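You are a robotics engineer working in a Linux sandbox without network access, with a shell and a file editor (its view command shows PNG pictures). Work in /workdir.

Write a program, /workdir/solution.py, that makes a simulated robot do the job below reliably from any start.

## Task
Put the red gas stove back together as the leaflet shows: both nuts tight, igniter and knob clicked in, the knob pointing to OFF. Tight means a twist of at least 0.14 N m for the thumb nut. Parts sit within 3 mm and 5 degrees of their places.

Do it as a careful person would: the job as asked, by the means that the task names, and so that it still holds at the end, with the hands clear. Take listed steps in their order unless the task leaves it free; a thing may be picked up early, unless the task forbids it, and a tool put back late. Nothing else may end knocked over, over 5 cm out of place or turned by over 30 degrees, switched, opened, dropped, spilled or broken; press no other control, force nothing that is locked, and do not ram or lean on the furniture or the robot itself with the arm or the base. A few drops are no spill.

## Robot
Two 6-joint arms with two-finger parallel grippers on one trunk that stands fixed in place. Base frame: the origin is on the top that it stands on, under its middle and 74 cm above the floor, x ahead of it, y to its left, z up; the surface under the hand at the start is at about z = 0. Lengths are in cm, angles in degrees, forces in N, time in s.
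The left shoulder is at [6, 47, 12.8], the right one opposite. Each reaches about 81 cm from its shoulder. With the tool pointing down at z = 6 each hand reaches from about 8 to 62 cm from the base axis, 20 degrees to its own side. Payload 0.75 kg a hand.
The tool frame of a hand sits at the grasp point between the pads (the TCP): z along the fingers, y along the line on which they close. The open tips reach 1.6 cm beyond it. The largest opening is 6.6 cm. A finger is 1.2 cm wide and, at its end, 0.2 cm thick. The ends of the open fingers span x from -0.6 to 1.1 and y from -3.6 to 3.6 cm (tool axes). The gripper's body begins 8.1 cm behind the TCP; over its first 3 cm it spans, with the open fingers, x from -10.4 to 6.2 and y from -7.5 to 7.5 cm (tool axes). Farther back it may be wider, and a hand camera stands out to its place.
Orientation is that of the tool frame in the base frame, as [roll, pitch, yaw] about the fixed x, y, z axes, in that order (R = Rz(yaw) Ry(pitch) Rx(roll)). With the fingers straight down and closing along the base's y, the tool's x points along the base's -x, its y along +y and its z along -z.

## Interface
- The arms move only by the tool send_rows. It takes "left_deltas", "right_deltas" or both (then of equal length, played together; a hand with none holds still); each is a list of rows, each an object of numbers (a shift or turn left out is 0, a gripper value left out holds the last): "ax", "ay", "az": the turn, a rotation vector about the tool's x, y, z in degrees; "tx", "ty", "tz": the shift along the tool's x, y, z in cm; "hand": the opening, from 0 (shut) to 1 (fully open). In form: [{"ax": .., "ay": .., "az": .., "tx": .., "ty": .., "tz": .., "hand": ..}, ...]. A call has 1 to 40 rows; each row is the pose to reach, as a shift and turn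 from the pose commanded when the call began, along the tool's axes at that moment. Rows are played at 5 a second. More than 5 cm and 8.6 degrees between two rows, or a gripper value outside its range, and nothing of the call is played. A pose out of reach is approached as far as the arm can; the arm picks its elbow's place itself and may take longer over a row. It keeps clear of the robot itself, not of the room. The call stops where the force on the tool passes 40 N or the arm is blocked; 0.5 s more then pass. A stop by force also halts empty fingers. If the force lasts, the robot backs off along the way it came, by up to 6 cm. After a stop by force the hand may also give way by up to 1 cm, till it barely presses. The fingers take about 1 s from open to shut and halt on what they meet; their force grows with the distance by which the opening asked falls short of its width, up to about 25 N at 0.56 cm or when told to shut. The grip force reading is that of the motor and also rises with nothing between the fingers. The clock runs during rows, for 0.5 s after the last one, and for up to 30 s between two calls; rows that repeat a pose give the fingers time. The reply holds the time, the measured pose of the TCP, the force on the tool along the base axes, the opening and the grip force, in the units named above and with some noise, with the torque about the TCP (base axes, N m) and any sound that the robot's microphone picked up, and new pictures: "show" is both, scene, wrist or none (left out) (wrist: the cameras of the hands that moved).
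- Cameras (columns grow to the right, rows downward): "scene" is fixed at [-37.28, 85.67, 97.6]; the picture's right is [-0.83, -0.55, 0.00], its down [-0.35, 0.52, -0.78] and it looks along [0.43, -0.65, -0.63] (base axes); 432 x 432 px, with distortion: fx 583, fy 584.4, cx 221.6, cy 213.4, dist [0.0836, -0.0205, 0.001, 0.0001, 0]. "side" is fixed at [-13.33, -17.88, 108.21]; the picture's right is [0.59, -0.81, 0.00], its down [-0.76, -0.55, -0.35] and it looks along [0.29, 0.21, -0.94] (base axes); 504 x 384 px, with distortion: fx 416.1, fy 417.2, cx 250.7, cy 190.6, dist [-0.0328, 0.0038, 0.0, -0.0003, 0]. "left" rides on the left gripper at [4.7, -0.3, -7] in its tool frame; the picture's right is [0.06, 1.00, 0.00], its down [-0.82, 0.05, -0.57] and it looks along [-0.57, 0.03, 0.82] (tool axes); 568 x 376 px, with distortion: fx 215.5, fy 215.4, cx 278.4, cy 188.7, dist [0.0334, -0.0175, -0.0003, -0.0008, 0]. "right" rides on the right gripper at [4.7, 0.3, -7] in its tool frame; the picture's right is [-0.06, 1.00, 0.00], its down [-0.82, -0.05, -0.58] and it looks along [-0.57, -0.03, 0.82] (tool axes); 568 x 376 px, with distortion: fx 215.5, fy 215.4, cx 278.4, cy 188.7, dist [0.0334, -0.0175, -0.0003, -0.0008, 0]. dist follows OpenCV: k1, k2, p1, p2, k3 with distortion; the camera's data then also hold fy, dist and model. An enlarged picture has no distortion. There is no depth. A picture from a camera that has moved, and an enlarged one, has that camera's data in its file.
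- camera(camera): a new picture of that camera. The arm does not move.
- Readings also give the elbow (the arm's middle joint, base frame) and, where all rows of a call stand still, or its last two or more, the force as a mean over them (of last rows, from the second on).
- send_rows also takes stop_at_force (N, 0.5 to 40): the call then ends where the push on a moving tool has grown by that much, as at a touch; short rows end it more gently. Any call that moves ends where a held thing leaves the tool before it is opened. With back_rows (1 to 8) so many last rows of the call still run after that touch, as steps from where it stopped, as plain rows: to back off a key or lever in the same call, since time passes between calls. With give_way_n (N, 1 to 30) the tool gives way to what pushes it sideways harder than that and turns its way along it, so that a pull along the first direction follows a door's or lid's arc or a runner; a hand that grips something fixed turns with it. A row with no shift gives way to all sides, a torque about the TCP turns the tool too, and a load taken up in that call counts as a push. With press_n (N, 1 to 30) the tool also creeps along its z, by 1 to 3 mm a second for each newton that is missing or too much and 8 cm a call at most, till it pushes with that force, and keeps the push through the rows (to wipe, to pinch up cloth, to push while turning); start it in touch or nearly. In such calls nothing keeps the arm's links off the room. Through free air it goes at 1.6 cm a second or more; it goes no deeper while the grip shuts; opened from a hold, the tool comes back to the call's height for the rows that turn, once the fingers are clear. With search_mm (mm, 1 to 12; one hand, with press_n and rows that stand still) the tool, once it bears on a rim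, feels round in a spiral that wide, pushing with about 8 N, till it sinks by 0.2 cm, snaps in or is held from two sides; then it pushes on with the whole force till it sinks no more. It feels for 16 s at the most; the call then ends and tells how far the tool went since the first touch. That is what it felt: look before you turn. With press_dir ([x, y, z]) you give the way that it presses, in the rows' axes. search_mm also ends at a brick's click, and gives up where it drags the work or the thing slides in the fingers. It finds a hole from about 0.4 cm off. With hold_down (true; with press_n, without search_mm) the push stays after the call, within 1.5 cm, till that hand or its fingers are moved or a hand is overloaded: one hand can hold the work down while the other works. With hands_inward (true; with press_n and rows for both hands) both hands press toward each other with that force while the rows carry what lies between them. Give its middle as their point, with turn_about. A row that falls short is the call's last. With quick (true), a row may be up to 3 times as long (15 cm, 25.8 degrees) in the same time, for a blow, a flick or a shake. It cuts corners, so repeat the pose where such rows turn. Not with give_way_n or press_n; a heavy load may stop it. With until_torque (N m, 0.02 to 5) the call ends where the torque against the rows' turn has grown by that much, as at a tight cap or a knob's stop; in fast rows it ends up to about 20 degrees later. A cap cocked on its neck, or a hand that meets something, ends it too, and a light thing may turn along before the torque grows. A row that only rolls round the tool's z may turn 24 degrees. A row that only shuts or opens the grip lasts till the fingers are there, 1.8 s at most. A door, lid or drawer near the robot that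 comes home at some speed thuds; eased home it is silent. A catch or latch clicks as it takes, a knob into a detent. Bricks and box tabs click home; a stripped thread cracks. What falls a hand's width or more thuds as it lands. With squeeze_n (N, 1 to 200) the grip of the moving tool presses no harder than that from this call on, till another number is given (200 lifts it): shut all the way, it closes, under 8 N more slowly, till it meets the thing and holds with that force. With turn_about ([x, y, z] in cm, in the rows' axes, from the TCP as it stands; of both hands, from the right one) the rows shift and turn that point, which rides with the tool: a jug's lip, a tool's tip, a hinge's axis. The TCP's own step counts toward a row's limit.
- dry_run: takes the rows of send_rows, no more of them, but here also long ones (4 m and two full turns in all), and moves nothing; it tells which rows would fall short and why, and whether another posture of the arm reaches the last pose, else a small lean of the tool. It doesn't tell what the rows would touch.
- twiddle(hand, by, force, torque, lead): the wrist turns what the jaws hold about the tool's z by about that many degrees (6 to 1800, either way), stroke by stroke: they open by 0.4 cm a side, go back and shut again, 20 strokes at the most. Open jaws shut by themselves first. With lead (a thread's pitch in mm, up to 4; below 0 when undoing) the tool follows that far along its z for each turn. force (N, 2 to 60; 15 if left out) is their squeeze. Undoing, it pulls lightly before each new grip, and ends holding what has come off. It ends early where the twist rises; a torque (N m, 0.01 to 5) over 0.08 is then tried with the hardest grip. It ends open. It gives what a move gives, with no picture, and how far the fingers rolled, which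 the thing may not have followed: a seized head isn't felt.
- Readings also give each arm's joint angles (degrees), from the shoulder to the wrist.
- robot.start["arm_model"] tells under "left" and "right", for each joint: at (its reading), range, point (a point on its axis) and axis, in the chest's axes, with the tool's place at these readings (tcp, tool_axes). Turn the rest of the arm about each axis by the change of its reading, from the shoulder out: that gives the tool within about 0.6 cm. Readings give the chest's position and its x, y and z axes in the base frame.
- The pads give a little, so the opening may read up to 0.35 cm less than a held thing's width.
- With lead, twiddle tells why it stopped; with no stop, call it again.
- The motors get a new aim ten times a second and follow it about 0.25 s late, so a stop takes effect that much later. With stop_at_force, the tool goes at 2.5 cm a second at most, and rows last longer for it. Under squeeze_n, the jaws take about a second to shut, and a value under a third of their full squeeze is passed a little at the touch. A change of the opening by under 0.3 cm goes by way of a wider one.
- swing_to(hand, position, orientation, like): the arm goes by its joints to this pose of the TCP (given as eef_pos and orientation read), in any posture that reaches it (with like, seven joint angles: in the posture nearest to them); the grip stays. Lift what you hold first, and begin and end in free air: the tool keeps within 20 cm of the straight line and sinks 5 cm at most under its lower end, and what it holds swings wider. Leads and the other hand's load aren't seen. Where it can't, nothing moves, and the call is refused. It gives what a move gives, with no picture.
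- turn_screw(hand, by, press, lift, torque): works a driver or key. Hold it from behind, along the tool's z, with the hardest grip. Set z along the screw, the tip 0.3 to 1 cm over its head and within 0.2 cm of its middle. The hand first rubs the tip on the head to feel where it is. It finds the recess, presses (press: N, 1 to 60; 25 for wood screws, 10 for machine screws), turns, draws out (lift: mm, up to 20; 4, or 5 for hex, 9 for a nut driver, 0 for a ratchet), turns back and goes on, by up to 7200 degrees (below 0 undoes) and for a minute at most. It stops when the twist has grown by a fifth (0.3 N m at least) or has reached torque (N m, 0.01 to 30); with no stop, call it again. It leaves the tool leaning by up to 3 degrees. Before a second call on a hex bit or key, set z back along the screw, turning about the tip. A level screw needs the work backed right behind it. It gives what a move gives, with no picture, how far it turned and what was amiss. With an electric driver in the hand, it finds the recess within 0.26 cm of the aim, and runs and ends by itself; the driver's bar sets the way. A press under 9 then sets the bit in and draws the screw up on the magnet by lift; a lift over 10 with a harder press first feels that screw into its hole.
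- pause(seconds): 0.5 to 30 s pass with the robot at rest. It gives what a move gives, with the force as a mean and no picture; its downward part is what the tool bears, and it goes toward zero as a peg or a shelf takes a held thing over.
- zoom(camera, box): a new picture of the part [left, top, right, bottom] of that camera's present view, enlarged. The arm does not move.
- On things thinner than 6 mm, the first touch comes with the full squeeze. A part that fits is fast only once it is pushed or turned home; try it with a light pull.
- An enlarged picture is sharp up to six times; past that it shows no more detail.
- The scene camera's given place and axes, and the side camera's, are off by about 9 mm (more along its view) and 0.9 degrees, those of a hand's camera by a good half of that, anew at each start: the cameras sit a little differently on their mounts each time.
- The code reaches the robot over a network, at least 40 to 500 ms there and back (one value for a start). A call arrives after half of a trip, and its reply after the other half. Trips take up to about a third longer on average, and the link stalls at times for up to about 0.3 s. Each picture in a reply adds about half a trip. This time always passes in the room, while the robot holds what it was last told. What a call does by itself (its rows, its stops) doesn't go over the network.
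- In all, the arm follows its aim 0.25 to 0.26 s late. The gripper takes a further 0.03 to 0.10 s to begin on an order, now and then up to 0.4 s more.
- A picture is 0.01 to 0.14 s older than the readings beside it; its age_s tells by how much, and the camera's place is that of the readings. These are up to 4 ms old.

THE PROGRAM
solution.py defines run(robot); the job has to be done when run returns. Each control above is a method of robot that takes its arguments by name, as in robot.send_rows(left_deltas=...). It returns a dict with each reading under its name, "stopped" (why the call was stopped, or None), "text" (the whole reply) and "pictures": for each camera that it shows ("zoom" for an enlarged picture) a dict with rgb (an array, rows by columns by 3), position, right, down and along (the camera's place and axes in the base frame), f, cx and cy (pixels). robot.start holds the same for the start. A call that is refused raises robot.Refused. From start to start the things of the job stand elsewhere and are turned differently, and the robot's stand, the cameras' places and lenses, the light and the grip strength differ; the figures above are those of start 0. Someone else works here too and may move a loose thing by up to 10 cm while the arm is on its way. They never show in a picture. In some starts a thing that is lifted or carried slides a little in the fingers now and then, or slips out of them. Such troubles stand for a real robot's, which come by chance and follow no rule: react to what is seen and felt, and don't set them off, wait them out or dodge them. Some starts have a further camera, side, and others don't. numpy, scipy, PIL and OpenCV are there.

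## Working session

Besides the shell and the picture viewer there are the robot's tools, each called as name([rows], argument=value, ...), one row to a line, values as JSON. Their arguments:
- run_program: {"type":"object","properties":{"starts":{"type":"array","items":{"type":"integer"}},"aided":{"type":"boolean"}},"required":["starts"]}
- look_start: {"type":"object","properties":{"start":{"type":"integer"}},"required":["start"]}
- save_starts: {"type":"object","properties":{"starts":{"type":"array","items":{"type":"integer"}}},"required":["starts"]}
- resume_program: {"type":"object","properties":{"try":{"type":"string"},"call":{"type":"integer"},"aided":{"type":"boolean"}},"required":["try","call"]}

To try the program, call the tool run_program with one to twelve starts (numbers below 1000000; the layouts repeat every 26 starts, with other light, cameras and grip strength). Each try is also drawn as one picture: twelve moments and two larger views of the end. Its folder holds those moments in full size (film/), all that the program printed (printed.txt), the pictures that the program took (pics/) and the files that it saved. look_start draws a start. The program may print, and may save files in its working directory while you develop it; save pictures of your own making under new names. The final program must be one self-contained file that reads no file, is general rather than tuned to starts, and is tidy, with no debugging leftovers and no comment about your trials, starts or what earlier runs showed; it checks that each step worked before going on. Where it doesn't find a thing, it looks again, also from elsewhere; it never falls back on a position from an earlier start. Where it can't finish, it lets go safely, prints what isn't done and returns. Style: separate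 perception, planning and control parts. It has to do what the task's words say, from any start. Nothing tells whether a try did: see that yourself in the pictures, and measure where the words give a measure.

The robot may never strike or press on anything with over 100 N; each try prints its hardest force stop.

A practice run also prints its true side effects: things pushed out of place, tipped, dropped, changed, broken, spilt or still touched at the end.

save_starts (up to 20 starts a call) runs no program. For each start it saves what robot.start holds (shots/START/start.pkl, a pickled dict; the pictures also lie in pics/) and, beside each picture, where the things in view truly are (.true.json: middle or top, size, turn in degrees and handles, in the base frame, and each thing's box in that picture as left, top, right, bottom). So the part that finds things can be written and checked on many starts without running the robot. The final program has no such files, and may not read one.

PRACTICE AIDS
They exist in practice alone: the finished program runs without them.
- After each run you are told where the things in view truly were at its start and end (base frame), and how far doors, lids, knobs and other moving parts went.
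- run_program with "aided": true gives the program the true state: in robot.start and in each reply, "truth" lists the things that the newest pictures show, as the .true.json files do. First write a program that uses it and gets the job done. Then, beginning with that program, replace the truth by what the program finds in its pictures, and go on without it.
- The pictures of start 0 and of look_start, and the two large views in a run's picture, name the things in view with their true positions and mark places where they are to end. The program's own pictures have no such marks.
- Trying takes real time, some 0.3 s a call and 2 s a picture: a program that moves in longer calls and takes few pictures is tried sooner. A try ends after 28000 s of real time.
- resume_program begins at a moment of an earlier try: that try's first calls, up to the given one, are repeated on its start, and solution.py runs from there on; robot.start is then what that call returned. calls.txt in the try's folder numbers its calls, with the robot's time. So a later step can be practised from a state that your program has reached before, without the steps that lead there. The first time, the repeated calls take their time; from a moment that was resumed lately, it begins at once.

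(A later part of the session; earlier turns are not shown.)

run_program(starts=[144,145,146,147,148,149,150,151,153,154,135,156], aided=true)

```text
start 144: the program ran to its end; ended at 647 s after 211 calls; force stops 0; side effects: none; picture: runs/017_start144/film.png
truly, at the start (base frame, cm): red stove case middle [29.8, -5.4, 4.3], turned 1.0 degrees; burner body middle [14.3, 13.9, 2.4], turned 113.0 degrees; drip plate middle [33.5, 23.7, 1.0], turned -94.0 degrees; flame ring middle [8.6, 30.2, 0.9], turned 11.0 degrees; burner cap middle [13.9, -24.1, 0.8], turned -161.0 degrees; pan prong middle [44.7, -32.3, 3.4], turned 161.0 degrees; pan prong middle [43.4, -36.0, 3.4], turned 161.0 degrees; pan prong middle [42.1, -39.8, 3.4], turned 161.0 degrees; pan prong middle [40.8, -43.6, 3.4], turned 161.0 degrees; igniter middle [30.2, -41.7, 3.6], turned -78.0 degrees; stove knob middle [25.0, -55.3, 1.4], turned -9.0 degrees; thumb nut middle [41.1, -19.9, 0.8], turned -83.0 degrees; thumb nut middle [30.9, -21.9, 0.8], turned 7.0 degrees; leaflet middle [56.3, -2.9, 13.3], turned -89.0 degrees; parts board middle [29.0, -35.9, 1.0], turned -78.0 degrees; prong rack middle [41.8, -37.6, 1.2], turned -109.0 degrees
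truly, at the end (base frame, cm): red stove case middle [30.0, -5.2, 4.3], turned 1.0 degrees; burner body middle [25.3, -5.3, 5.0], turned -179.0 degrees; drip plate middle [33.5, 23.7, 1.0], turned -94.0 degrees; flame ring middle [8.6, 30.2, 0.9], turned 11.0 degrees; burner cap middle [13.9, -24.1, 0.8], turned -161.0 degrees; pan prong middle [44.7, -32.3, 3.4], turned 161.0 degrees; pan prong middle [43.4, -36.0, 3.4], turned 161.0 degrees; pan prong middle [42.1, -39.8, 3.4], turned 161.0 degrees; pan prong middle [40.8, -43.6, 3.4], turned 161.0 degrees; igniter middle [29.3, -5.2, 5.7], turned -30.0 degrees; stove knob middle [25.0, -55.3, 1.4], turned -9.0 degrees; thumb nut middle [45.5, -19.2, 0.8], turned -83.0 degrees; thumb nut middle [25.4, -11.0, 3.7], turned -116.0 degrees; parts board middle [29.1, -35.9, 1.0], turned -78.0 degrees; prong rack middle [41.8, -37.6, 1.2], turned -109.0 degrees
Trouble: the right arm stopped: stopped in row 8 (right hand): the held thing left the tool; the commanded pose is now the measured one.
Giving up: the thumb nut is nowhere to be seen. Not fitted: second nut, drip plate, flame ring, burner cap, first prong, second prong, third prong, fourth prong, knob.

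start 145: the program ran to its end; ended at 1352 s after 570 calls; force stops 1, the hardest at 40 N; side effects: none; picture: runs/017_start145/film.png
truly, at the start (base frame, cm): red stove case middle [35.7, 0.0, 4.3], turned 80.0 degrees; burner body middle [2.3, 14.3, 2.4], turned -112.0 degrees; drip plate middle [44.9, 33.4, 1.0], turned 85.0 degrees; flame ring middle [14.6, 35.3, 0.9], turned -157.0 degrees; burner cap middle [22.7, -24.3, 0.8], turned 30.0 degrees; pan prong middle [41.6, -23.6, 3.4], turned -176.0 degrees; pan prong middle [41.9, -27.6, 3.4], turned -176.0 degrees; pan prong middle [42.2, -31.5, 3.4], turned -176.0 degrees; pan prong middle [42.5, -35.5, 3.4], turned -176.0 degrees; igniter middle [31.3, -36.1, 3.6], turned -95.0 degrees; stove knob middle [10.3, -19.3, 1.4], turned -10.0 degrees; thumb nut middle [5.3, -29.3, 0.8], turned 106.0 degrees; thumb nut middle [17.5, -6.5, 0.8], turned -76.0 degrees; parts board middle [31.8, -30.1, 1.0], turned -95.0 degrees; prong rack middle [41.0, -29.6, 1.2], turned -86.0 degrees; leaflet middle [62.9, 0.0, 13.3], turned -90.0 degrees
truly, at the end (base frame, cm): red stove case middle [36.0, -0.5, 4.3], turned 82.0 degrees; burner body middle [35.4, -5.1, 5.0], turned -98.0 degrees; drip plate middle [35.3, -5.0, 7.0], turned -8.0 degrees; flame ring middle [14.6, 35.3, 0.9], turned -157.0 degrees; burner cap middle [22.7, -24.3, 0.8], turned 30.0 degrees; pan prong middle [41.6, -23.6, 3.4], turned -176.0 degrees; pan prong middle [41.9, -27.6, 3.4], turned -176.0 degrees; pan prong middle [42.2, -31.5, 3.4], turned -176.0 degrees; pan prong middle [42.5, -35.5, 3.4], turned -176.0 degrees; igniter middle [35.9, -1.2, 5.7], turned -71.0 degrees; stove knob middle [10.3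, -19.3, 1.4], turned -10.0 degrees; thumb nut middle [41.1, -5.9, 3.7], turned -123.0 degrees; thumb nut middle [29.6, -4.3, 3.7], turned -153.0 degrees; parts board middle [31.8, -30.1, 1.0], turned -95.0 degrees; prong rack middle [41.0, -29.6, 1.2], turned -86.0 degrees
Trouble: the drip plate does not go into its place.
Trouble: the drip plate does not go into its place.
Trouble: the left arm stopped: stopped in row 6 (left hand): the force on the tool passed its limit at 40 N (the readings are from after the stop); the commanded pose is now the measured one.
Trouble: the left arm stopped: stopped in row 26 (left hand): the arm was blocked (arm near the robot's body); the commanded pose is now the measured one.
Trouble: the left arm stopped: out of reach.
Trouble: the left arm stopped: out of reach.
Trouble: the left arm stopped: out of reach.
Trouble: the left arm stopped: out of reach.
Giving up: the flame ring could not be fitted. Not fitted: flame ring, burner cap, first prong, second prong, third prong, fourth prong, knob.

start 146: the program ran to its end; ended at 2240 s after 657 calls; force stops 1, the hardest at 40 N; side effects: none; picture: runs/017_start146/film.png
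truly, at the start (base frame, cm): red stove case middle [34.9, 11.2, 4.3], turned -86.0 degrees; burner body middle [18.9, 36.0, 2.4], turned 179.0 degrees; drip plate middle [41.7, 38.9, 1.0], turned -90.0 degrees; flame ring middle [43.0, 56.3, 0.9], turned -110.0 degrees; burner cap middle [9.5, -4.7, 0.8], turned 156.0 degrees; pan prong middle [43.2, -16.8, 3.4], turned -177.0 degrees; pan prong middle [43.4, -20.8, 3.4], turned -177.0 degrees; pan prong middle [43.5, -24.8, 3.4], turned -177.0 degrees; pan prong middle [43.7, -28.8, 3.4], turned -177.0 degrees; igniter middle [20.1, -23.5, 3.6], turned -110.0 degrees; stove knob middle [12.1, 4.8, 1.4], turned -96.0 degrees; thumb nut middle [48.8, -7.8, 0.8], turned -80.0 degrees; thumb nut middle [60.6, -16.5, 0.8], turned 80.0 degrees; parts board middle [22.2, -17.9, 1.0], turned -110.0 degrees; prong rack middle [42.4, -22.8, 1.2], turned -87.0 degrees; leaflet middle [62.9, 10.0, 13.3], turned -90.0 degrees
truly, at the end (base frame, cm): red stove case middle [35.1, 10.4, 4.3], turned -85.0 degrees; burner body middle [34.7, 15.0, 5.0], turned 95.0 degrees; drip plate middle [34.8, 14.4, 7.3], turned -84.0 degrees; flame ring middle [34.6, 15.0, 7.6], turned -171.0 degrees; burner cap middle [34.7, 14.8, 9.0], turned 136.0 degrees; pan prong middle [43.2, -16.8, 3.4], turned -177.0 degrees; pan prong middle [43.3, -20.8, 3.4], turned -177.0 degrees; pan prong middle [43.5, -24.8, 3.4], turned -177.0 degrees; pan prong middle [38.6, 19.2, 9.2], turned 49.0 degrees; igniter middle [35.1, 11.1, 5.7], turned -85.0 degrees; stove knob middle [12.1, 4.8, 1.4], turned -96.0 degrees; thumb nut middle [29.0, 14.6, 3.7], turned -102.0 degrees; thumb nut middle [40.5, 15.6, 3.7], turned -168.0 degrees; prong rack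 middle [42.4, -22.8, 1.2], turned -87.0 degrees; parts board middle [22.2, -17.9, 1.0], turned -110.0 degrees
WRONG plate
Trouble: the left arm stopped: stopped in row 5 (left hand): the force on the tool passed its limit at 40 N (the readings are from after the stop); the commanded pose is now the measured one.
Trouble: the pan prong does not sit right.
Giving up: the stove is nowhere to be seen. Not fitted: first prong, second prong, third prong, fourth prong, knob.

start 147: the program ran to its end; ended at 556 s after 219 calls; force stops 0; side effects: none; picture: runs/017_start147/film.png
truly, at the start (base frame, cm): red stove case middle [37.1, -0.1, 4.3], turned -103.0 degrees; burner body middle [14.2, 20.7, 2.4], turned -139.0 degrees; drip plate middle [35.6, 32.6, 1.0], turned -93.0 degrees; flame ring middle [19.3, 39.1, 0.9], turned -11.0 degrees; burner cap middle [6.2, -11.9, 0.8], turned 62.0 degrees; pan prong middle [42.7, -23.5, 3.4], turned 180.0 degrees; pan prong middle [42.7, -27.5, 3.4], turned 180.0 degrees; pan prong middle [42.7, -31.5, 3.4], turned 180.0 degrees; pan prong middle [42.7, -35.5, 3.4], turned 180.0 degrees; igniter middle [32.1, -33.8, 3.6], turned -77.0 degrees; stove knob middle [15.3, -10.2, 1.4], turned 89.0 degrees; thumb nut middle [10.7, -19.1, 0.8], turned -65.0 degrees; thumb nut middle [18.9, 5.4, 0.8], turned -111.0 degrees; parts board middle [30.7, -27.9, 1.0], turned -77.0 degrees; leaflet middle [62.9, 0.0, 13.3], turned -90.0 degrees; prong rack middle [41.7, -29.5, 1.2], turned -90.0 degrees
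truly, at the end (base frame, cm): red stove case middle [37.1, -0.1, 4.3], turned -102.0 degrees; burner body middle [38.1, 4.5, 5.0], turned -102.0 degrees; drip plate middle [35.6, 32.6, 1.0], turned -93.0 degrees; flame ring middle [19.3, 39.1, 0.9], turned -11.0 degrees; burner cap middle [6.2, -11.9, 0.8], turned 62.0 degrees; pan prong middle [42.7, -23.5, 3.4], turned 180.0 degrees; pan prong middle [42.7, -27.5, 3.4], turned 180.0 degrees; pan prong middle [42.7, -31.5, 3.4], turned 180.0 degrees; pan prong middle [42.7, -35.5, 3.4], turned 180.0 degrees; igniter middle [37.2, 0.6, 5.7], turned -42.0 degrees; stove knob middle [15.3, -10.2, 1.4], turned 89.0 degrees; thumb nut middle [43.8, 3.3, 4.1], turned 44.0 degrees; thumb nut middle [32.4, 5.8, 3.7], turned 175.0 degrees; parts board middle [30.7, -27.8, 1.0], turned -76.0 degrees; prong rack middle [41.7, -29.5, 1.2], turned -90.0 degrees
Trouble: the left arm stopped: stopped in row 5 (left hand): the held thing left the tool; the commanded pose is now the measured one.
Giving up: nut. Not fitted: second nut, drip plate, flame ring, burner cap, first prong, second prong, third prong, fourth prong, knob.

start 148: the program ran to its end; ended at 1590 s after 639 calls; force stops 1, the hardest at 46 N; side effects: none; picture: runs/017_start148/film.png
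truly, at the start (base frame, cm): red stove case middle [29.9, -1.2, 4.3], turned -91.0 degrees; burner body middle [15.9, 33.3, 2.4], turned -80.0 degrees; drip plate middle [36.7, 25.3, 1.0], turned -93.0 degrees; flame ring middle [19.2, 21.6, 0.9], turned 19.0 degrees; burner cap middle [7.8, -15.3, 0.8], turned -21.0 degrees; pan prong middle [41.2, -28.2, 3.4], turned -167.0 degrees; pan prong middle [42.1, -32.1, 3.4], turned -167.0 degrees; pan prong middle [43.0, -36.0, 3.4], turned -167.0 degrees; pan prong middle [43.9, -39.9, 3.4], turned -167.0 degrees; igniter middle [26.5, -37.7, 3.6], turned -87.0 degrees; stove knob middle [20.3, -45.1, 1.4], turned -58.0 degrees; thumb nut middle [50.6, -29.2, 0.8], turned 67.0 degrees; thumb nut middle [27.4, -46.1, 0.8], turned -126.0 degrees; prong rack middle [41.6, -34.2, 1.2], turned -77.0 degrees; parts board middle [26.2, -31.7, 1.0], turned -87.0 degrees
truly, at the end (base frame, cm): red stove case middle [30.4, -1.1, 4.3], turned -93.0 degrees; burner body middle [30.6, 3.5, 5.0], turned -93.0 degrees; drip plate middle [30.5, 3.4, 7.0], turned -93.0 degrees; flame ring middle [30.6, 3.4, 7.6], turned 15.0 degrees; burner cap middle [30.5, 3.4, 8.6], turned -42.0 degrees; pan prong middle [24.7, -1.9, 8.4], turned -139.0 degrees; pan prong middle [35.9, -2.6, 8.5], turned -48.0 degrees; pan prong middle [25.1, 9.3, 8.5], turned 130.0 degrees; pan prong middle [36.5, 8.8, 8.5], turned 42.0 degrees; igniter middle [30.5, -0.4, 5.7], turned -48.0 degrees; stove knob middle [20.3, -45.1, 1.4], turned -58.0 degrees; thumb nut middle [36.5, 3.3, 3.7], turned 35.0 degrees; thumb nut middle [24.9, 3.9, 3.7], turned 80.0 degrees; parts board middle [26.2, -31.7, 1.0], turned -87.0 degrees; prong rack middle [43.4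, -32.8, 1.2], turned -76.0 degrees
Trouble: the drip plate does not go into its place.
Trouble: the left arm stopped: stopped in row 6 (left hand): the force on the tool passed its limit at 46 N (the readings are from after the stop); the commanded pose is now the measured one.
Giving up: it found no way there; nothing moved. Not fitted: knob.

start 149: the program ran to its end; ended at 1636 s after 616 calls; force stops 0; side effects: none; picture: runs/017_start149/film.png
truly, at the start (base frame, cm): red stove case middle [25.6, 5.4, 4.3], turned 0.0 degrees; burner body middle [10.0, 26.2, 2.4], turned -131.0 degrees; drip plate middle [39.2, 32.2, 1.0], turned -73.0 degrees; flame ring middle [19.4, 39.3, 0.9], turned -49.0 degrees; burner cap middle [6.6, -16.5, 0.8], turned 95.0 degrees; pan prong middle [44.0, -27.7, 3.4], turned 174.0 degrees; pan prong middle [43.5, -31.7, 3.4], turned 174.0 degrees; pan prong middle [43.1, -35.7, 3.4], turned 174.0 degrees; pan prong middle [42.7, -39.6, 3.4], turned 174.0 degrees; igniter middle [24.2, -33.1, 3.6], turned -72.0 degrees; stove knob middle [36.8, -14.0, 1.4], turned 74.0 degrees; thumb nut middle [21.3, -9.2, 0.8], turned 47.0 degrees; thumb nut middle [30.9, -21.4, 0.8], turned 92.0 degrees; parts board middle [22.4, -27.4, 1.0], turned -72.0 degrees; prong rack middle [42.3, -33.6, 1.2], turned -96.0 degrees; leaflet middle [60.1, -7.2, 13.3], turned -89.0 degrees
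truly, at the end (base frame, cm): red stove case middle [25.7, 5.4, 4.3], turned 1.0 degrees; burner body middle [21.0, 5.3, 5.0], turned -180.0 degrees; drip plate middle [21.1, 5.2, 7.0], turned -89.0 degrees; flame ring middle [20.9, 5.2, 7.6], turned -68.0 degrees; burner cap middle [20.9, 5.2, 8.6], turned 86.0 degrees; pan prong middle [15.5, -0.5, 8.5], turned -134.0 degrees; pan prong middle [26.9, -0.3, 8.5], turned -44.0 degrees; pan prong middle [13.4, 8.0, 6.6], turned 132.0 degrees; pan prong middle [15.4, 10.8, 8.5], turned 135.0 degrees; igniter middle [25.0, 5.4, 5.7], turned -29.0 degrees; stove knob middle [35.9, -1.7, 8.0], turned 0.0 degrees; thumb nut middle [20.9, 11.2, 3.7], turned -91.0 degrees; prong rack middle [44.4, -31.9, 1.2], turned -95.0 degrees; parts board middle [22.4, -27.4, 1.0], turned -72.0 degrees
Trouble: the pan prong does not sit right.
The stove is put together.

start 150: the program ran to its end; ended at 1162 s after 491 calls; force stops 0; side effects: none; picture: runs/017_start150/film.png
truly, at the start (base frame, cm): red stove case middle [35.3, -7.4, 4.3], turned -97.0 degrees; burner body middle [14.1, 6.6, 2.4], turned 161.0 degrees; drip plate middle [39.0, 27.7, 1.0], turned -75.0 degrees; flame ring middle [3.2, 13.6, 0.9], turned -115.0 degrees; burner cap middle [21.9, -28.5, 0.8], turned -15.0 degrees; pan prong middle [41.8, -29.6, 3.4], turned -173.0 degrees; pan prong middle [42.3, -33.5, 3.4], turned -173.0 degrees; pan prong middle [42.7, -37.5, 3.4], turned -173.0 degrees; pan prong middle [43.2, -41.5, 3.4], turned -173.0 degrees; igniter middle [32.0, -46.0, 3.6], turned -90.0 degrees; stove knob middle [40.8, -54.2, 1.4], turned -60.0 degrees; thumb nut middle [16.5, -36.0, 0.8], turned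 145.0 degrees; thumb nut middle [58.9, -40.7, 0.8], turned -172.0 degrees; parts board middle [32.0, -40.0, 1.0], turned -90.0 degrees; prong rack middle [41.5, -35.7, 1.2], turned -83.0 degrees; leaflet middle [60.3, -12.4, 13.3], turned -88.0 degrees
truly, at the end (base frame, cm): red stove case middle [35.3, -7.9, 4.3], turned -98.0 degrees; burner body middle [35.9, -3.2, 5.0], turned 82.0 degrees; drip plate middle [35.8, -3.4, 7.0], turned -98.0 degrees; flame ring middle [35.9, -3.2, 7.6], turned -109.0 degrees; burner cap middle [35.8, -3.3, 8.6], turned -4.0 degrees; pan prong middle [29.4, -8.3, 8.5], turned -143.0 degrees; pan prong middle [40.6, -9.7, 8.4], turned -54.0 degrees; pan prong middle [30.9, 3.0, 8.5], turned 127.0 degrees; pan prong middle [42.2, 1.4, 8.5], turned 37.0 degrees; igniter middle [35.4, -7.2, 5.7], turned -12.0 degrees; stove knob middle [26.8, -16.9, 8.0], turned -99.0 degrees; thumb nut middle [30.1, -2.5, 3.7], turned -42.0 degrees; thumb nut middle [41.6, -4.0, 3.7], turned 142.0 degrees; parts board middle [32.0, -40.0, 1.0], turned -90.0 degrees; prong rack middle [42.2, -34.4, 1.2], turned -80.0 degrees
Trouble: the right arm stopped: out of reach.
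The stove is put together.

start 151: the program ran to its end; ended at 1072 s after 403 calls; force stops 1, the hardest at 40 N; side effects: none; picture: runs/017_start151/film.png
truly, at the start (base frame, cm): red stove case middle [32.4, 4.0, 4.3], turned -88.0 degrees; burner body middle [15.1, 16.3, 2.4], turned 175.0 degrees; drip plate middle [34.4, 37.4, 1.0], turned -74.0 degrees; flame ring middle [11.3, 34.5, 0.9], turned -115.0 degrees; burner cap middle [31.7, -39.8, 0.8], turned 114.0 degrees; pan prong middle [36.4, -15.3, 3.4], turned -171.0 degrees; pan prong middle [37.0, -19.2, 3.4], turned -171.0 degrees; pan prong middle [37.7, -23.2, 3.4], turned -171.0 degrees; pan prong middle [38.3, -27.1, 3.4], turned -171.0 degrees; igniter middle [24.6, -29.2, 3.6], turned -87.0 degrees; stove knob middle [8.0, -28.1, 1.4], turned 2.0 degrees; thumb nut middle [47.0, -19.8, 0.8], turned -51.0 degrees; thumb nut middle [47.3, -38.5, 0.8], turned -127.0 degrees; prong rack middle [36.4, -21.4, 1.2], turned -81.0 degrees; parts board middle [24.3, -23.2, 1.0], turned -87.0 degrees; leaflet middle [57.9, 5.0, 13.3], turned -90.0 degrees
truly, at the end (base frame, cm): red stove case middle [32.2, 3.6, 4.3], turned -86.0 degrees; burner body middle [31.9, 8.3, 5.0], turned 95.0 degrees; drip plate middle [32.0, 8.4, 7.0], turned -86.0 degrees; flame ring middle [11.3, 34.5, 0.9], turned -115.0 degrees; burner cap middle [31.7, -39.8, 0.8], turned 114.0 degrees; pan prong middle [36.4, -15.3, 3.4], turned -171.0 degrees; pan prong middle [37.0, -19.2, 3.4], turned -171.0 degrees; pan prong middle [37.7, -23.2, 3.4], turned -171.0 degrees; pan prong middle [38.3, -27.1, 3.4], turned -171.0 degrees; igniter middle [32.1, 4.3, 5.7], turned -71.0 degrees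; stove knob middle [8.0, -28.1, 1.4], turned 2.0 degrees; thumb nut middle [26.1, 7.9, 3.7], turned -37.0 degrees; thumb nut middle [37.6, 8.8, 3.7], turned -135.0 degrees; parts board middle [24.3, -23.2, 1.0], turned -87.0 degrees; prong rack middle [36.4, -21.4, 1.2], turned -81.0 degrees
Trouble: the left arm stopped: stopped in row 5 (left hand): the force on the tool passed its limit at 40 N (the readings are from after the stop); the commanded pose is now the measured one.
Trouble: the left arm stopped: stopped in row 7 (left hand): the held thing left the tool; the commanded pose is now the measured one.
Trouble: the left arm stopped: out of reach.
Trouble: the left arm stopped: out of reach.
Trouble: the left arm stopped: out of reach.
Trouble: the left arm stopped: out of reach.
Trouble: the left arm stopped: out of reach.
Giving up: the flame ring could not be fitted. Not fitted: flame ring, burner cap, first prong, second prong, third prong, fourth prong, knob.

start 153: the program ran to its end; ended at 343 s after 85 calls; force stops 0; side effects: none; picture: runs/017_start153/film.png
truly, at the start (base frame, cm): red stove case middle [36.6, 11.8, 4.3], turned -91.0 degrees; burner body middle [30.0, 53.7, 2.4], turned -157.0 degrees; drip plate middle [48.8, 42.7, 1.0], turned 74.0 degrees; flame ring middle [28.5, 34.4, 0.9], turned -91.0 degrees; burner cap middle [15.9, -0.7, 0.8], turned 161.0 degrees; pan prong middle [44.6, -8.8, 3.4], turned 177.0 degrees; pan prong middle [44.4, -12.8, 3.4], turned 177.0 degrees; pan prong middle [44.2, -16.8, 3.4], turned 177.0 degrees; pan prong middle [44.0, -20.8, 3.4], turned 177.0 degrees; igniter middle [27.1, -20.8, 3.6], turned -102.0 degrees; stove knob middle [14.2, -11.0, 1.4], turned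 -27.0 degrees; thumb nut middle [47.1, -33.2, 0.8], turned 52.0 degrees; thumb nut middle [24.0, -29.5, 0.8], turned 133.0 degrees; parts board middle [28.4, -14.9, 1.0], turned -102.0 degrees; prong rack middle [43.3, -14.7, 1.2], turned -93.0 degrees; leaflet middle [61.4, 7.6, 13.3], turned -86.0 degrees
truly, at the end (base frame, cm): red stove case middle [36.6, 11.8, 4.3], turned -91.0 degrees; burner body middle [36.8, 16.4, 5.0], turned 89.0 degrees; drip plate middle [48.8, 42.7, 1.0], turned 74.0 degrees; flame ring middle [28.5, 34.4, 0.9], turned -91.0 degrees; burner cap middle [15.9, -0.7, 0.8], turned 161.0 degrees; pan prong middle [44.6, -8.8, 3.4], turned 177.0 degrees; pan prong middle [44.4, -12.8, 3.4], turned 177.0 degrees; pan prong middle [44.2, -16.8, 3.4], turned 177.0 degrees; pan prong middle [44.0, -20.8, 3.4], turned 177.0 degrees; igniter middle [36.6, 12.5, 5.7], turned 57.0 degrees; stove knob middle [14.2, -11.0, 1.4], turned -27.0 degrees; thumb nut middle [47.1, -33.2, 0.8], turned 52.0 degrees; thumb nut middle [20.9, -26.7, 1.0], turned 18.0 degrees
WRONG leaflet
Trouble: the right arm stopped: stopped in row 8 (right hand): the held thing left the tool; the commanded pose is now the measured one.
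Trouble: no way to move the thumb nut.
Trouble: no way to move the thumb nut.
Trouble: no way to move the thumb nut.
Trouble: no way to move the thumb nut.
Giving up: the thumb nut could not be fitted. Not fitted: first nut, second nut, drip plate, flame ring, burner cap, first prong, second prong, third prong, fourth prong, knob.

start 154: the program ran to its end; ended at 2453 s after 671 calls; force stops 0; side effects: none; picture: runs/017_start154/film.png
truly, at the start (base frame, cm): red stove case middle [36.7, 6.1, 4.3], turned -86.0 degrees; burner body middle [8.0, 30.4, 2.4], turned -138.0 degrees; drip plate middle [38.2, 42.5, 1.0], turned -97.0 degrees; flame ring middle [19.5, 56.5, 0.9], turned -163.0 degrees; burner cap middle [24.7, -26.5, 0.8], turned 90.0 degrees; pan prong middle [49.5, -15.9, 3.4], turned 178.0 degrees; pan prong middle [49.4, -19.9, 3.4], turned 178.0 degrees; pan prong middle [49.3, -23.9, 3.4], turned 178.0 degrees; pan prong middle [49.2, -27.9, 3.4], turned 178.0 degrees; igniter middle [32.8, -28.1, 3.6], turned -94.0 degrees; stove knob middle [19.3, -10.0, 1.4], turned 36.0 degrees; thumb nut middle [8.7, -23.7, 0.8], turned -32.0 degrees; thumb nut middle [20.9, 1.3, 0.8], turned -67.0 degrees; parts board middle [33.3, -22.2, 1.0], turned -94.0 degrees; prong rack middle [48.3, -21.8, 1.2], turned -92.0 degrees; leaflet middle [60.9, 13.0, 13.3], turned -91.0 degrees
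truly, at the end (base frame, cm): red stove case middle [37.5, 5.8, 4.3], turned -87.0 degrees; burner body middle [37.3, 10.4, 5.0], turned -87.0 degrees; drip plate middle [37.4, 10.4, 7.0], turned -177.0 degrees; flame ring middle [37.4, 9.8, 8.1], turned 128.0 degrees; burner cap middle [24.7, -26.5, 0.8], turned 90.0 degrees; pan prong middle [49.5, -15.9, 3.4], turned 178.0 degrees; pan prong middle [49.4, -19.9, 3.4], turned 178.0 degrees; pan prong middle [49.3, -23.9, 3.4], turned 178.0 degrees; pan prong middle [49.2, -27.9, 3.4], turned 178.0 degrees; igniter middle [37.5, 6.5, 5.7], turned -60.0 degrees; stove knob middle [19.3, -10.0, 1.4], turned 36.0 degrees; thumb nut middle [31.5, 10.2, 3.7], turned -96.0 degrees; thumb nut middle [43.1, 10.8, 3.7], turned 177.0 degrees; parts board middle [33.3, -22.2, 1.0], turned -94.0 degrees; prong rack middle [48.3, -21.8, 1.2], turned -92.0 degrees
Trouble: the flame ring does not sit right.
Giving up: the stove is nowhere to be seen. Not fitted: flame ring, burner cap, first prong, second prong, third prong, fourth prong, knob.

start 135: the program ran to its end; ended at 1041 s after 398 calls; force stops 0; side effects: gs tray is still touched; picture: runs/017_start135/film.png
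truly, at the start (base frame, cm): red stove case middle [22.6, 13.0, 4.3], turned -91.0 degrees; burner body middle [-7.5, 18.4, 2.4], turned 170.0 degrees; drip plate middle [38.9, 44.2, 1.0], turned -93.0 degrees; flame ring middle [4.4, 32.6, 0.9], turned -63.0 degrees; burner cap middle [13.1, -27.8, 0.8], turned 6.0 degrees; pan prong middle [41.8, -15.3, 3.4], turned 170.0 degrees; pan prong middle [41.1, -19.2, 3.4], turned 170.0 degrees; pan prong middle [40.4, -23.2, 3.4], turned 170.0 degrees; pan prong middle [39.6, -27.1, 3.4], turned 170.0 degrees; igniter middle [20.5, -24.1, 3.6], turned -90.0 degrees; stove knob middle [20.3, -34.5, 1.4], turned -136.0 degrees; thumb nut middle [31.0, -7.2, 0.8], turned -17.0 degrees; thumb nut middle [14.8, -8.1, 0.8], turned -165.0 degrees; leaflet middle [52.9, 10.0, 13.3], turned -90.0 degrees; prong rack middle [39.7, -21.0, 1.2], turned -100.0 degrees; parts board middle [20.6, -18.1, 1.0], turned -90.0 degrees
truly, at the end (base frame, cm): red stove case middle [22.5, 13.0, 4.3], turned -90.0 degrees; burner body middle [22.5, 17.7, 5.0], turned -90.0 degrees; drip plate middle [23.2, 16.3, 9.5], turned -178.0 degrees; flame ring middle [4.4, 32.6, 0.9], turned -63.0 degrees; burner cap middle [13.1, -27.8, 0.8], turned 6.0 degrees; pan prong middle [41.8, -15.3, 3.4], turned 170.0 degrees; pan prong middle [41.1, -19.2, 3.4], turned 170.0 degrees; pan prong middle [40.4, -23.2, 3.4], turned 170.0 degrees; pan prong middle [39.6, -27.1, 3.4], turned 170.0 degrees; igniter middle [22.5, 13.7, 5.7], turned -75.0 degrees; stove knob middle [20.3, -34.5, 1.4], turned -136.0 degrees; thumb nut middle [16.7, 17.7, 3.7], turned -72.0 degrees; thumb nut middle [28.3, 17.7, 3.7], turned 135.0 degrees; leaflet middle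 [52.9, 10.0, 13.3], turned -90.0 degrees; parts board middle [20.5, -18.1, 1.0], turned -91.0 degrees; prong rack middle [39.7, -21.0, 1.2], turned -100.0 degrees
Trouble: the drip plate does not go into its place.
FAILED IndexError('list index out of range')

start 156: the program ran to its end; ended at 410 s after 90 calls; force stops 0; side effects: none; picture: runs/017_start156/film.png
truly, at the start (base frame, cm): red stove case middle [22.0, -0.4, 4.3], turned 176.0 degrees; burner body middle [11.7, 21.5, 2.4], turned 101.0 degrees; drip plate middle [34.3, 23.7, 1.0], turned 83.0 degrees; flame ring middle [17.6, 37.9, 0.9], turned -160.0 degrees; burner cap middle [37.5, -43.3, 0.8], turned 95.0 degrees; pan prong middle [36.4, -24.3, 3.4], turned -180.0 degrees; pan prong middle [36.4, -28.3, 3.4], turned -180.0 degrees; pan prong middle [36.4, -32.3, 3.4], turned -180.0 degrees; pan prong middle [36.4, -36.3, 3.4], turned -180.0 degrees; igniter middle [25.3, -30.9, 3.6], turned -91.0 degrees; stove knob middle [18.5, -21.3, 1.4], turned 19.0 degrees; thumb nut middle [22.4, -38.0, 0.8], turned 147.0 degrees; thumb nut middle [5.1, -19.1, 0.8], turned -2.0 degrees; prong rack middle [35.4, -30.3, 1.2], turned -90.0 degrees; parts board middle [25.4, -24.9, 1.0], turned -91.0 degrees; leaflet middle [57.6, 0.4, 13.3], turned -90.0 degrees
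truly, at the end (base frame, cm): red stove case middle [22.0, -0.4, 4.3], turned 176.0 degrees; burner body middle [26.7, -0.8, 5.0], turned 176.0 degrees; drip plate middle [34.3, 23.7, 1.0], turned 83.0 degrees; flame ring middle [17.6, 37.9, 0.9], turned -160.0 degrees; burner cap middle [37.5, -43.3, 0.8], turned 95.0 degrees; pan prong middle [36.4, -24.3, 3.4], turned -180.0 degrees; pan prong middle [36.4, -28.3, 3.4], turned -180.0 degrees; pan prong middle [36.4, -32.3, 3.4], turned -180.0 degrees; pan prong middle [36.4, -36.3, 3.4], turned -180.0 degrees; igniter middle [22.7, -0.5, 5.7], turned -63.0 degrees; stove knob middle [18.5, -21.3, 1.4], turned 19.0 degrees; thumb nut middle [14.1, -40.3, 0.8], turned 147.0 degrees; thumb nut middle [5.1, -19.1, 0.8], turned -2.0 degrees; prong rack middle [35.4, -30.3, 1.2], turned -90.0 degrees; parts board middle [25.5, -24.9, 1.0], turned -91.0 degrees
Trouble: no way to move the thumb nut.
Trouble: no way to move the thumb nut.
Trouble: no way to move the thumb nut.
Trouble: no way to move the thumb nut.
Trouble: no way to move the thumb nut.
Giving up: the thumb nut could not be fitted. Not fitted: first nut, second nut, drip plate, flame ring, burner cap, first prong, second prong, third prong, fourth prong, knob.
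```

```bash
cd /workdir
cd runs; show(){ awk -v a="$2" -v b="$3" '$0~a{f=1} f{print} f&&$0~b{exit}' 017_start$1/dev.txt | cut -c1-${4:-130} | sed 's/  */ /g; s/-0\.0\([] |]\)/0\1/g; s/0\.0\([] |]\)/0\1/g'; }; show 135 "take plate" "TROUBLE" | head -42; echo; show 146 "take plate" "release plate" | grep -v "fit .* stove" | head -40
```

```text
 297 848 take plate left lean 0 cost 0.5 to stove
 298 857 fit 76 plate 0.84/292 [0.16 -0.17 0.17|0 -0.2 0] z 0.17
 304 867 settle [-0.21 -0.02 -0.08]
 305 867 fit 77 plate 0.80/262 [0.11 -0.04 0.11|-0.1 -0.4 0] z 0.28
 310 875 settle [-0.16 0.07 -0.15]
 311 875 fit 78 plate 0.79/258 [-0.09 0.03 -0.06|0 -0.3 -0.1] z 0.22
 313 879 take True width 0.28
 313 879 put plate left
 314 887 fit 79 stove 0.79/317 [-0.01 0.09 -0.06|-0.1 -0.3 0.1] z 0.01
 314 887 fit 80 plate 0.70/215 [-0.04 0.16 -0.12|-0.2 1.1 1.3] z 9.61
 314 887 held plate True [0.05 -0.01 0.01|1.2 -0.2 -1.2]
 315 890 fit 81 stove 0.76/371 [-0.01 0.04 0.05|-0.1 -0.3 -0.2] z 0.05
 315 890 fit 82 plate 0.85/214 [-0.00 -0.00 0.00|0 -0.1 0] z 6.69
 315 890 held plate True [-0.00 -0.00 0.00|-0.1 0 0]
 317 894 settle [0.20 -0.02 0.06]
 322 902 land [0.21 -0.11 0.49]
 324 906 sink [0.27 -0.18 0.71][-2.9, 6.6, 2.6]
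 325 908 press 5 z 6.70 
 327 911 fit 83 stove 0.80/342 [0.03 -0.01 -0.01|-0.1 -0.4 0] z 0.04
 327 911 fit 84 plate 0.84/212 [-0.00 -0.04 0.20|-0.5 0.1 -1.0] z 7.22
 327 911 held plate True [0.06 0.01 -0.21|0.1 -0.5 1.0]
 327 911 settle [-0.06 0.02 0.18]
 333 921 land [0.04 -0.11 0.44]
 335 925 sink [0.20 -0.51 0.80][-1.1, 3.2, 0.8]
 336 927 press 5 z 6.80 
 338 930 fit 85 stove 0.82/337 [-0.01 -0.01 -0.01|-0.1 -0.4 0.2] z 0.04
 338 930 fit 86 plate 0.83/212 [0.00 -0.01 0.04|-0.6 0 -0.2] z 7.08
 338 930 held plate True [0.01 0.00 -0.04|0 -0.6 0.2]
 338 930 settle [-0.00 0.05 0.05]
 342 937 land [0.11 -0.23 0.46]
 344 941 sink [0.18 -0.35 0.85][-2.9, 8.8, 5.6]
 345 943 press 5 z 6.82 
 347 946 fit 87 stove 0.81/352 [0.07 -0.00 -0.04|-0.1 -0.5 -0.1] z -0.01
 347 946 fit 88 plate 0.84/208 [-0.00 -0.00 0.01|0.1 0.1 0] z 7.13
 347 946 held plate True [0.00 -0.00 -0.01|0.1 0.1 0]
 347 946 settle [-0.00 -0.07 0.14]
 351 955 land [0.13 -0.22 0.35]
 353 959 sink [0.23 -0.45 0.70][-2.1, 6.2, 9.7]
 354 961 press 5 z 6.66 
 356 964 fit 89 stove 0.77/331 [-0.07 0.01 0.05|0 -0.4 0] z 0.04
 356 964 fit 90 plate 0.80/213 [0.00 -0.03 -0.02|-2.1 0 -0.2] z 7.15
 356 964 held plate True [0.01 -0.00 0.02|0 -2.1 0.2]

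 350 901 take plate left lean 0 cost 0.5 to stove
 351 911 fit 90 plate 0.46/252 [-0.00 0.01 0.12|0.1 0 2.3] z 0.12
 352 911 look_round plate
 353 914 rivals plate 1 0.40(41,39,0) 0.14(41,39,48) 0.05(53,39,-1) 0.05(42,53,82)
 353 914 take False width 6.57
 353 914 take plate left lean 0 cost 0.6 to stove
 354 919 fit 91 plate 0.72/229 [0.08 -0.05 0.04|0.4 -0.2 0.1] z 0.04
 360 930 settle [-0.19 0.01 -0.06]
 361 930 fit 92 plate 0.64/188 [-0.00 -0.02 0.03|0.4 -0.2 0.1] z 0.07
 365 936 settle [0.02 -0.02 -0.05]
 366 936 fit 93 plate 0.63/178 [0.01 0.02 0.01|0.4 -0.2 -0.1] z 0.08
 368 940 take True width 0.21
 368 940 put plate left
 369 945 fit 95 plate 0.68/158 [-0.19 0.14 0.01|0.2 0.1 -1.7] z 9.87
 369 945 held plate True [0.06 0.04 -0.02|-0.1 0.2 1.7]
 370 947 fit 97 plate 0.64/155 [0.01 0.01 0.02|0.1 -0.3 -0.2] z 6.93
 370 947 held plate True [-0.02 0.01 -0.04|-0.2 -0.2 0.2]
 370 947 settle [0.06 0.18 -0.14]
 376 960 land [0.15 0.08 0.27]
 379 966 sink [0.27 -0.21 0.12][3.4, -2.9, -0.9]
 379 966 put []
 381 969 fit 99 plate 0.78/172 [0.18 -0.21 0.40|-1.7 -0.2 -1.2] z 6.35
 381 969 misfit plate 0.47 2.1
 381 969 fit 100 plate 0.28/211 [0.20 -0.17 -0.00|-0.1 0.1 2.1] z 5.95
 381 969 release plate True [0.00 0.00 0.00|0 0 -178.5] TRUE [0.2 0.1 7.3] foot 6.0 yaw 0 tilt 2
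```

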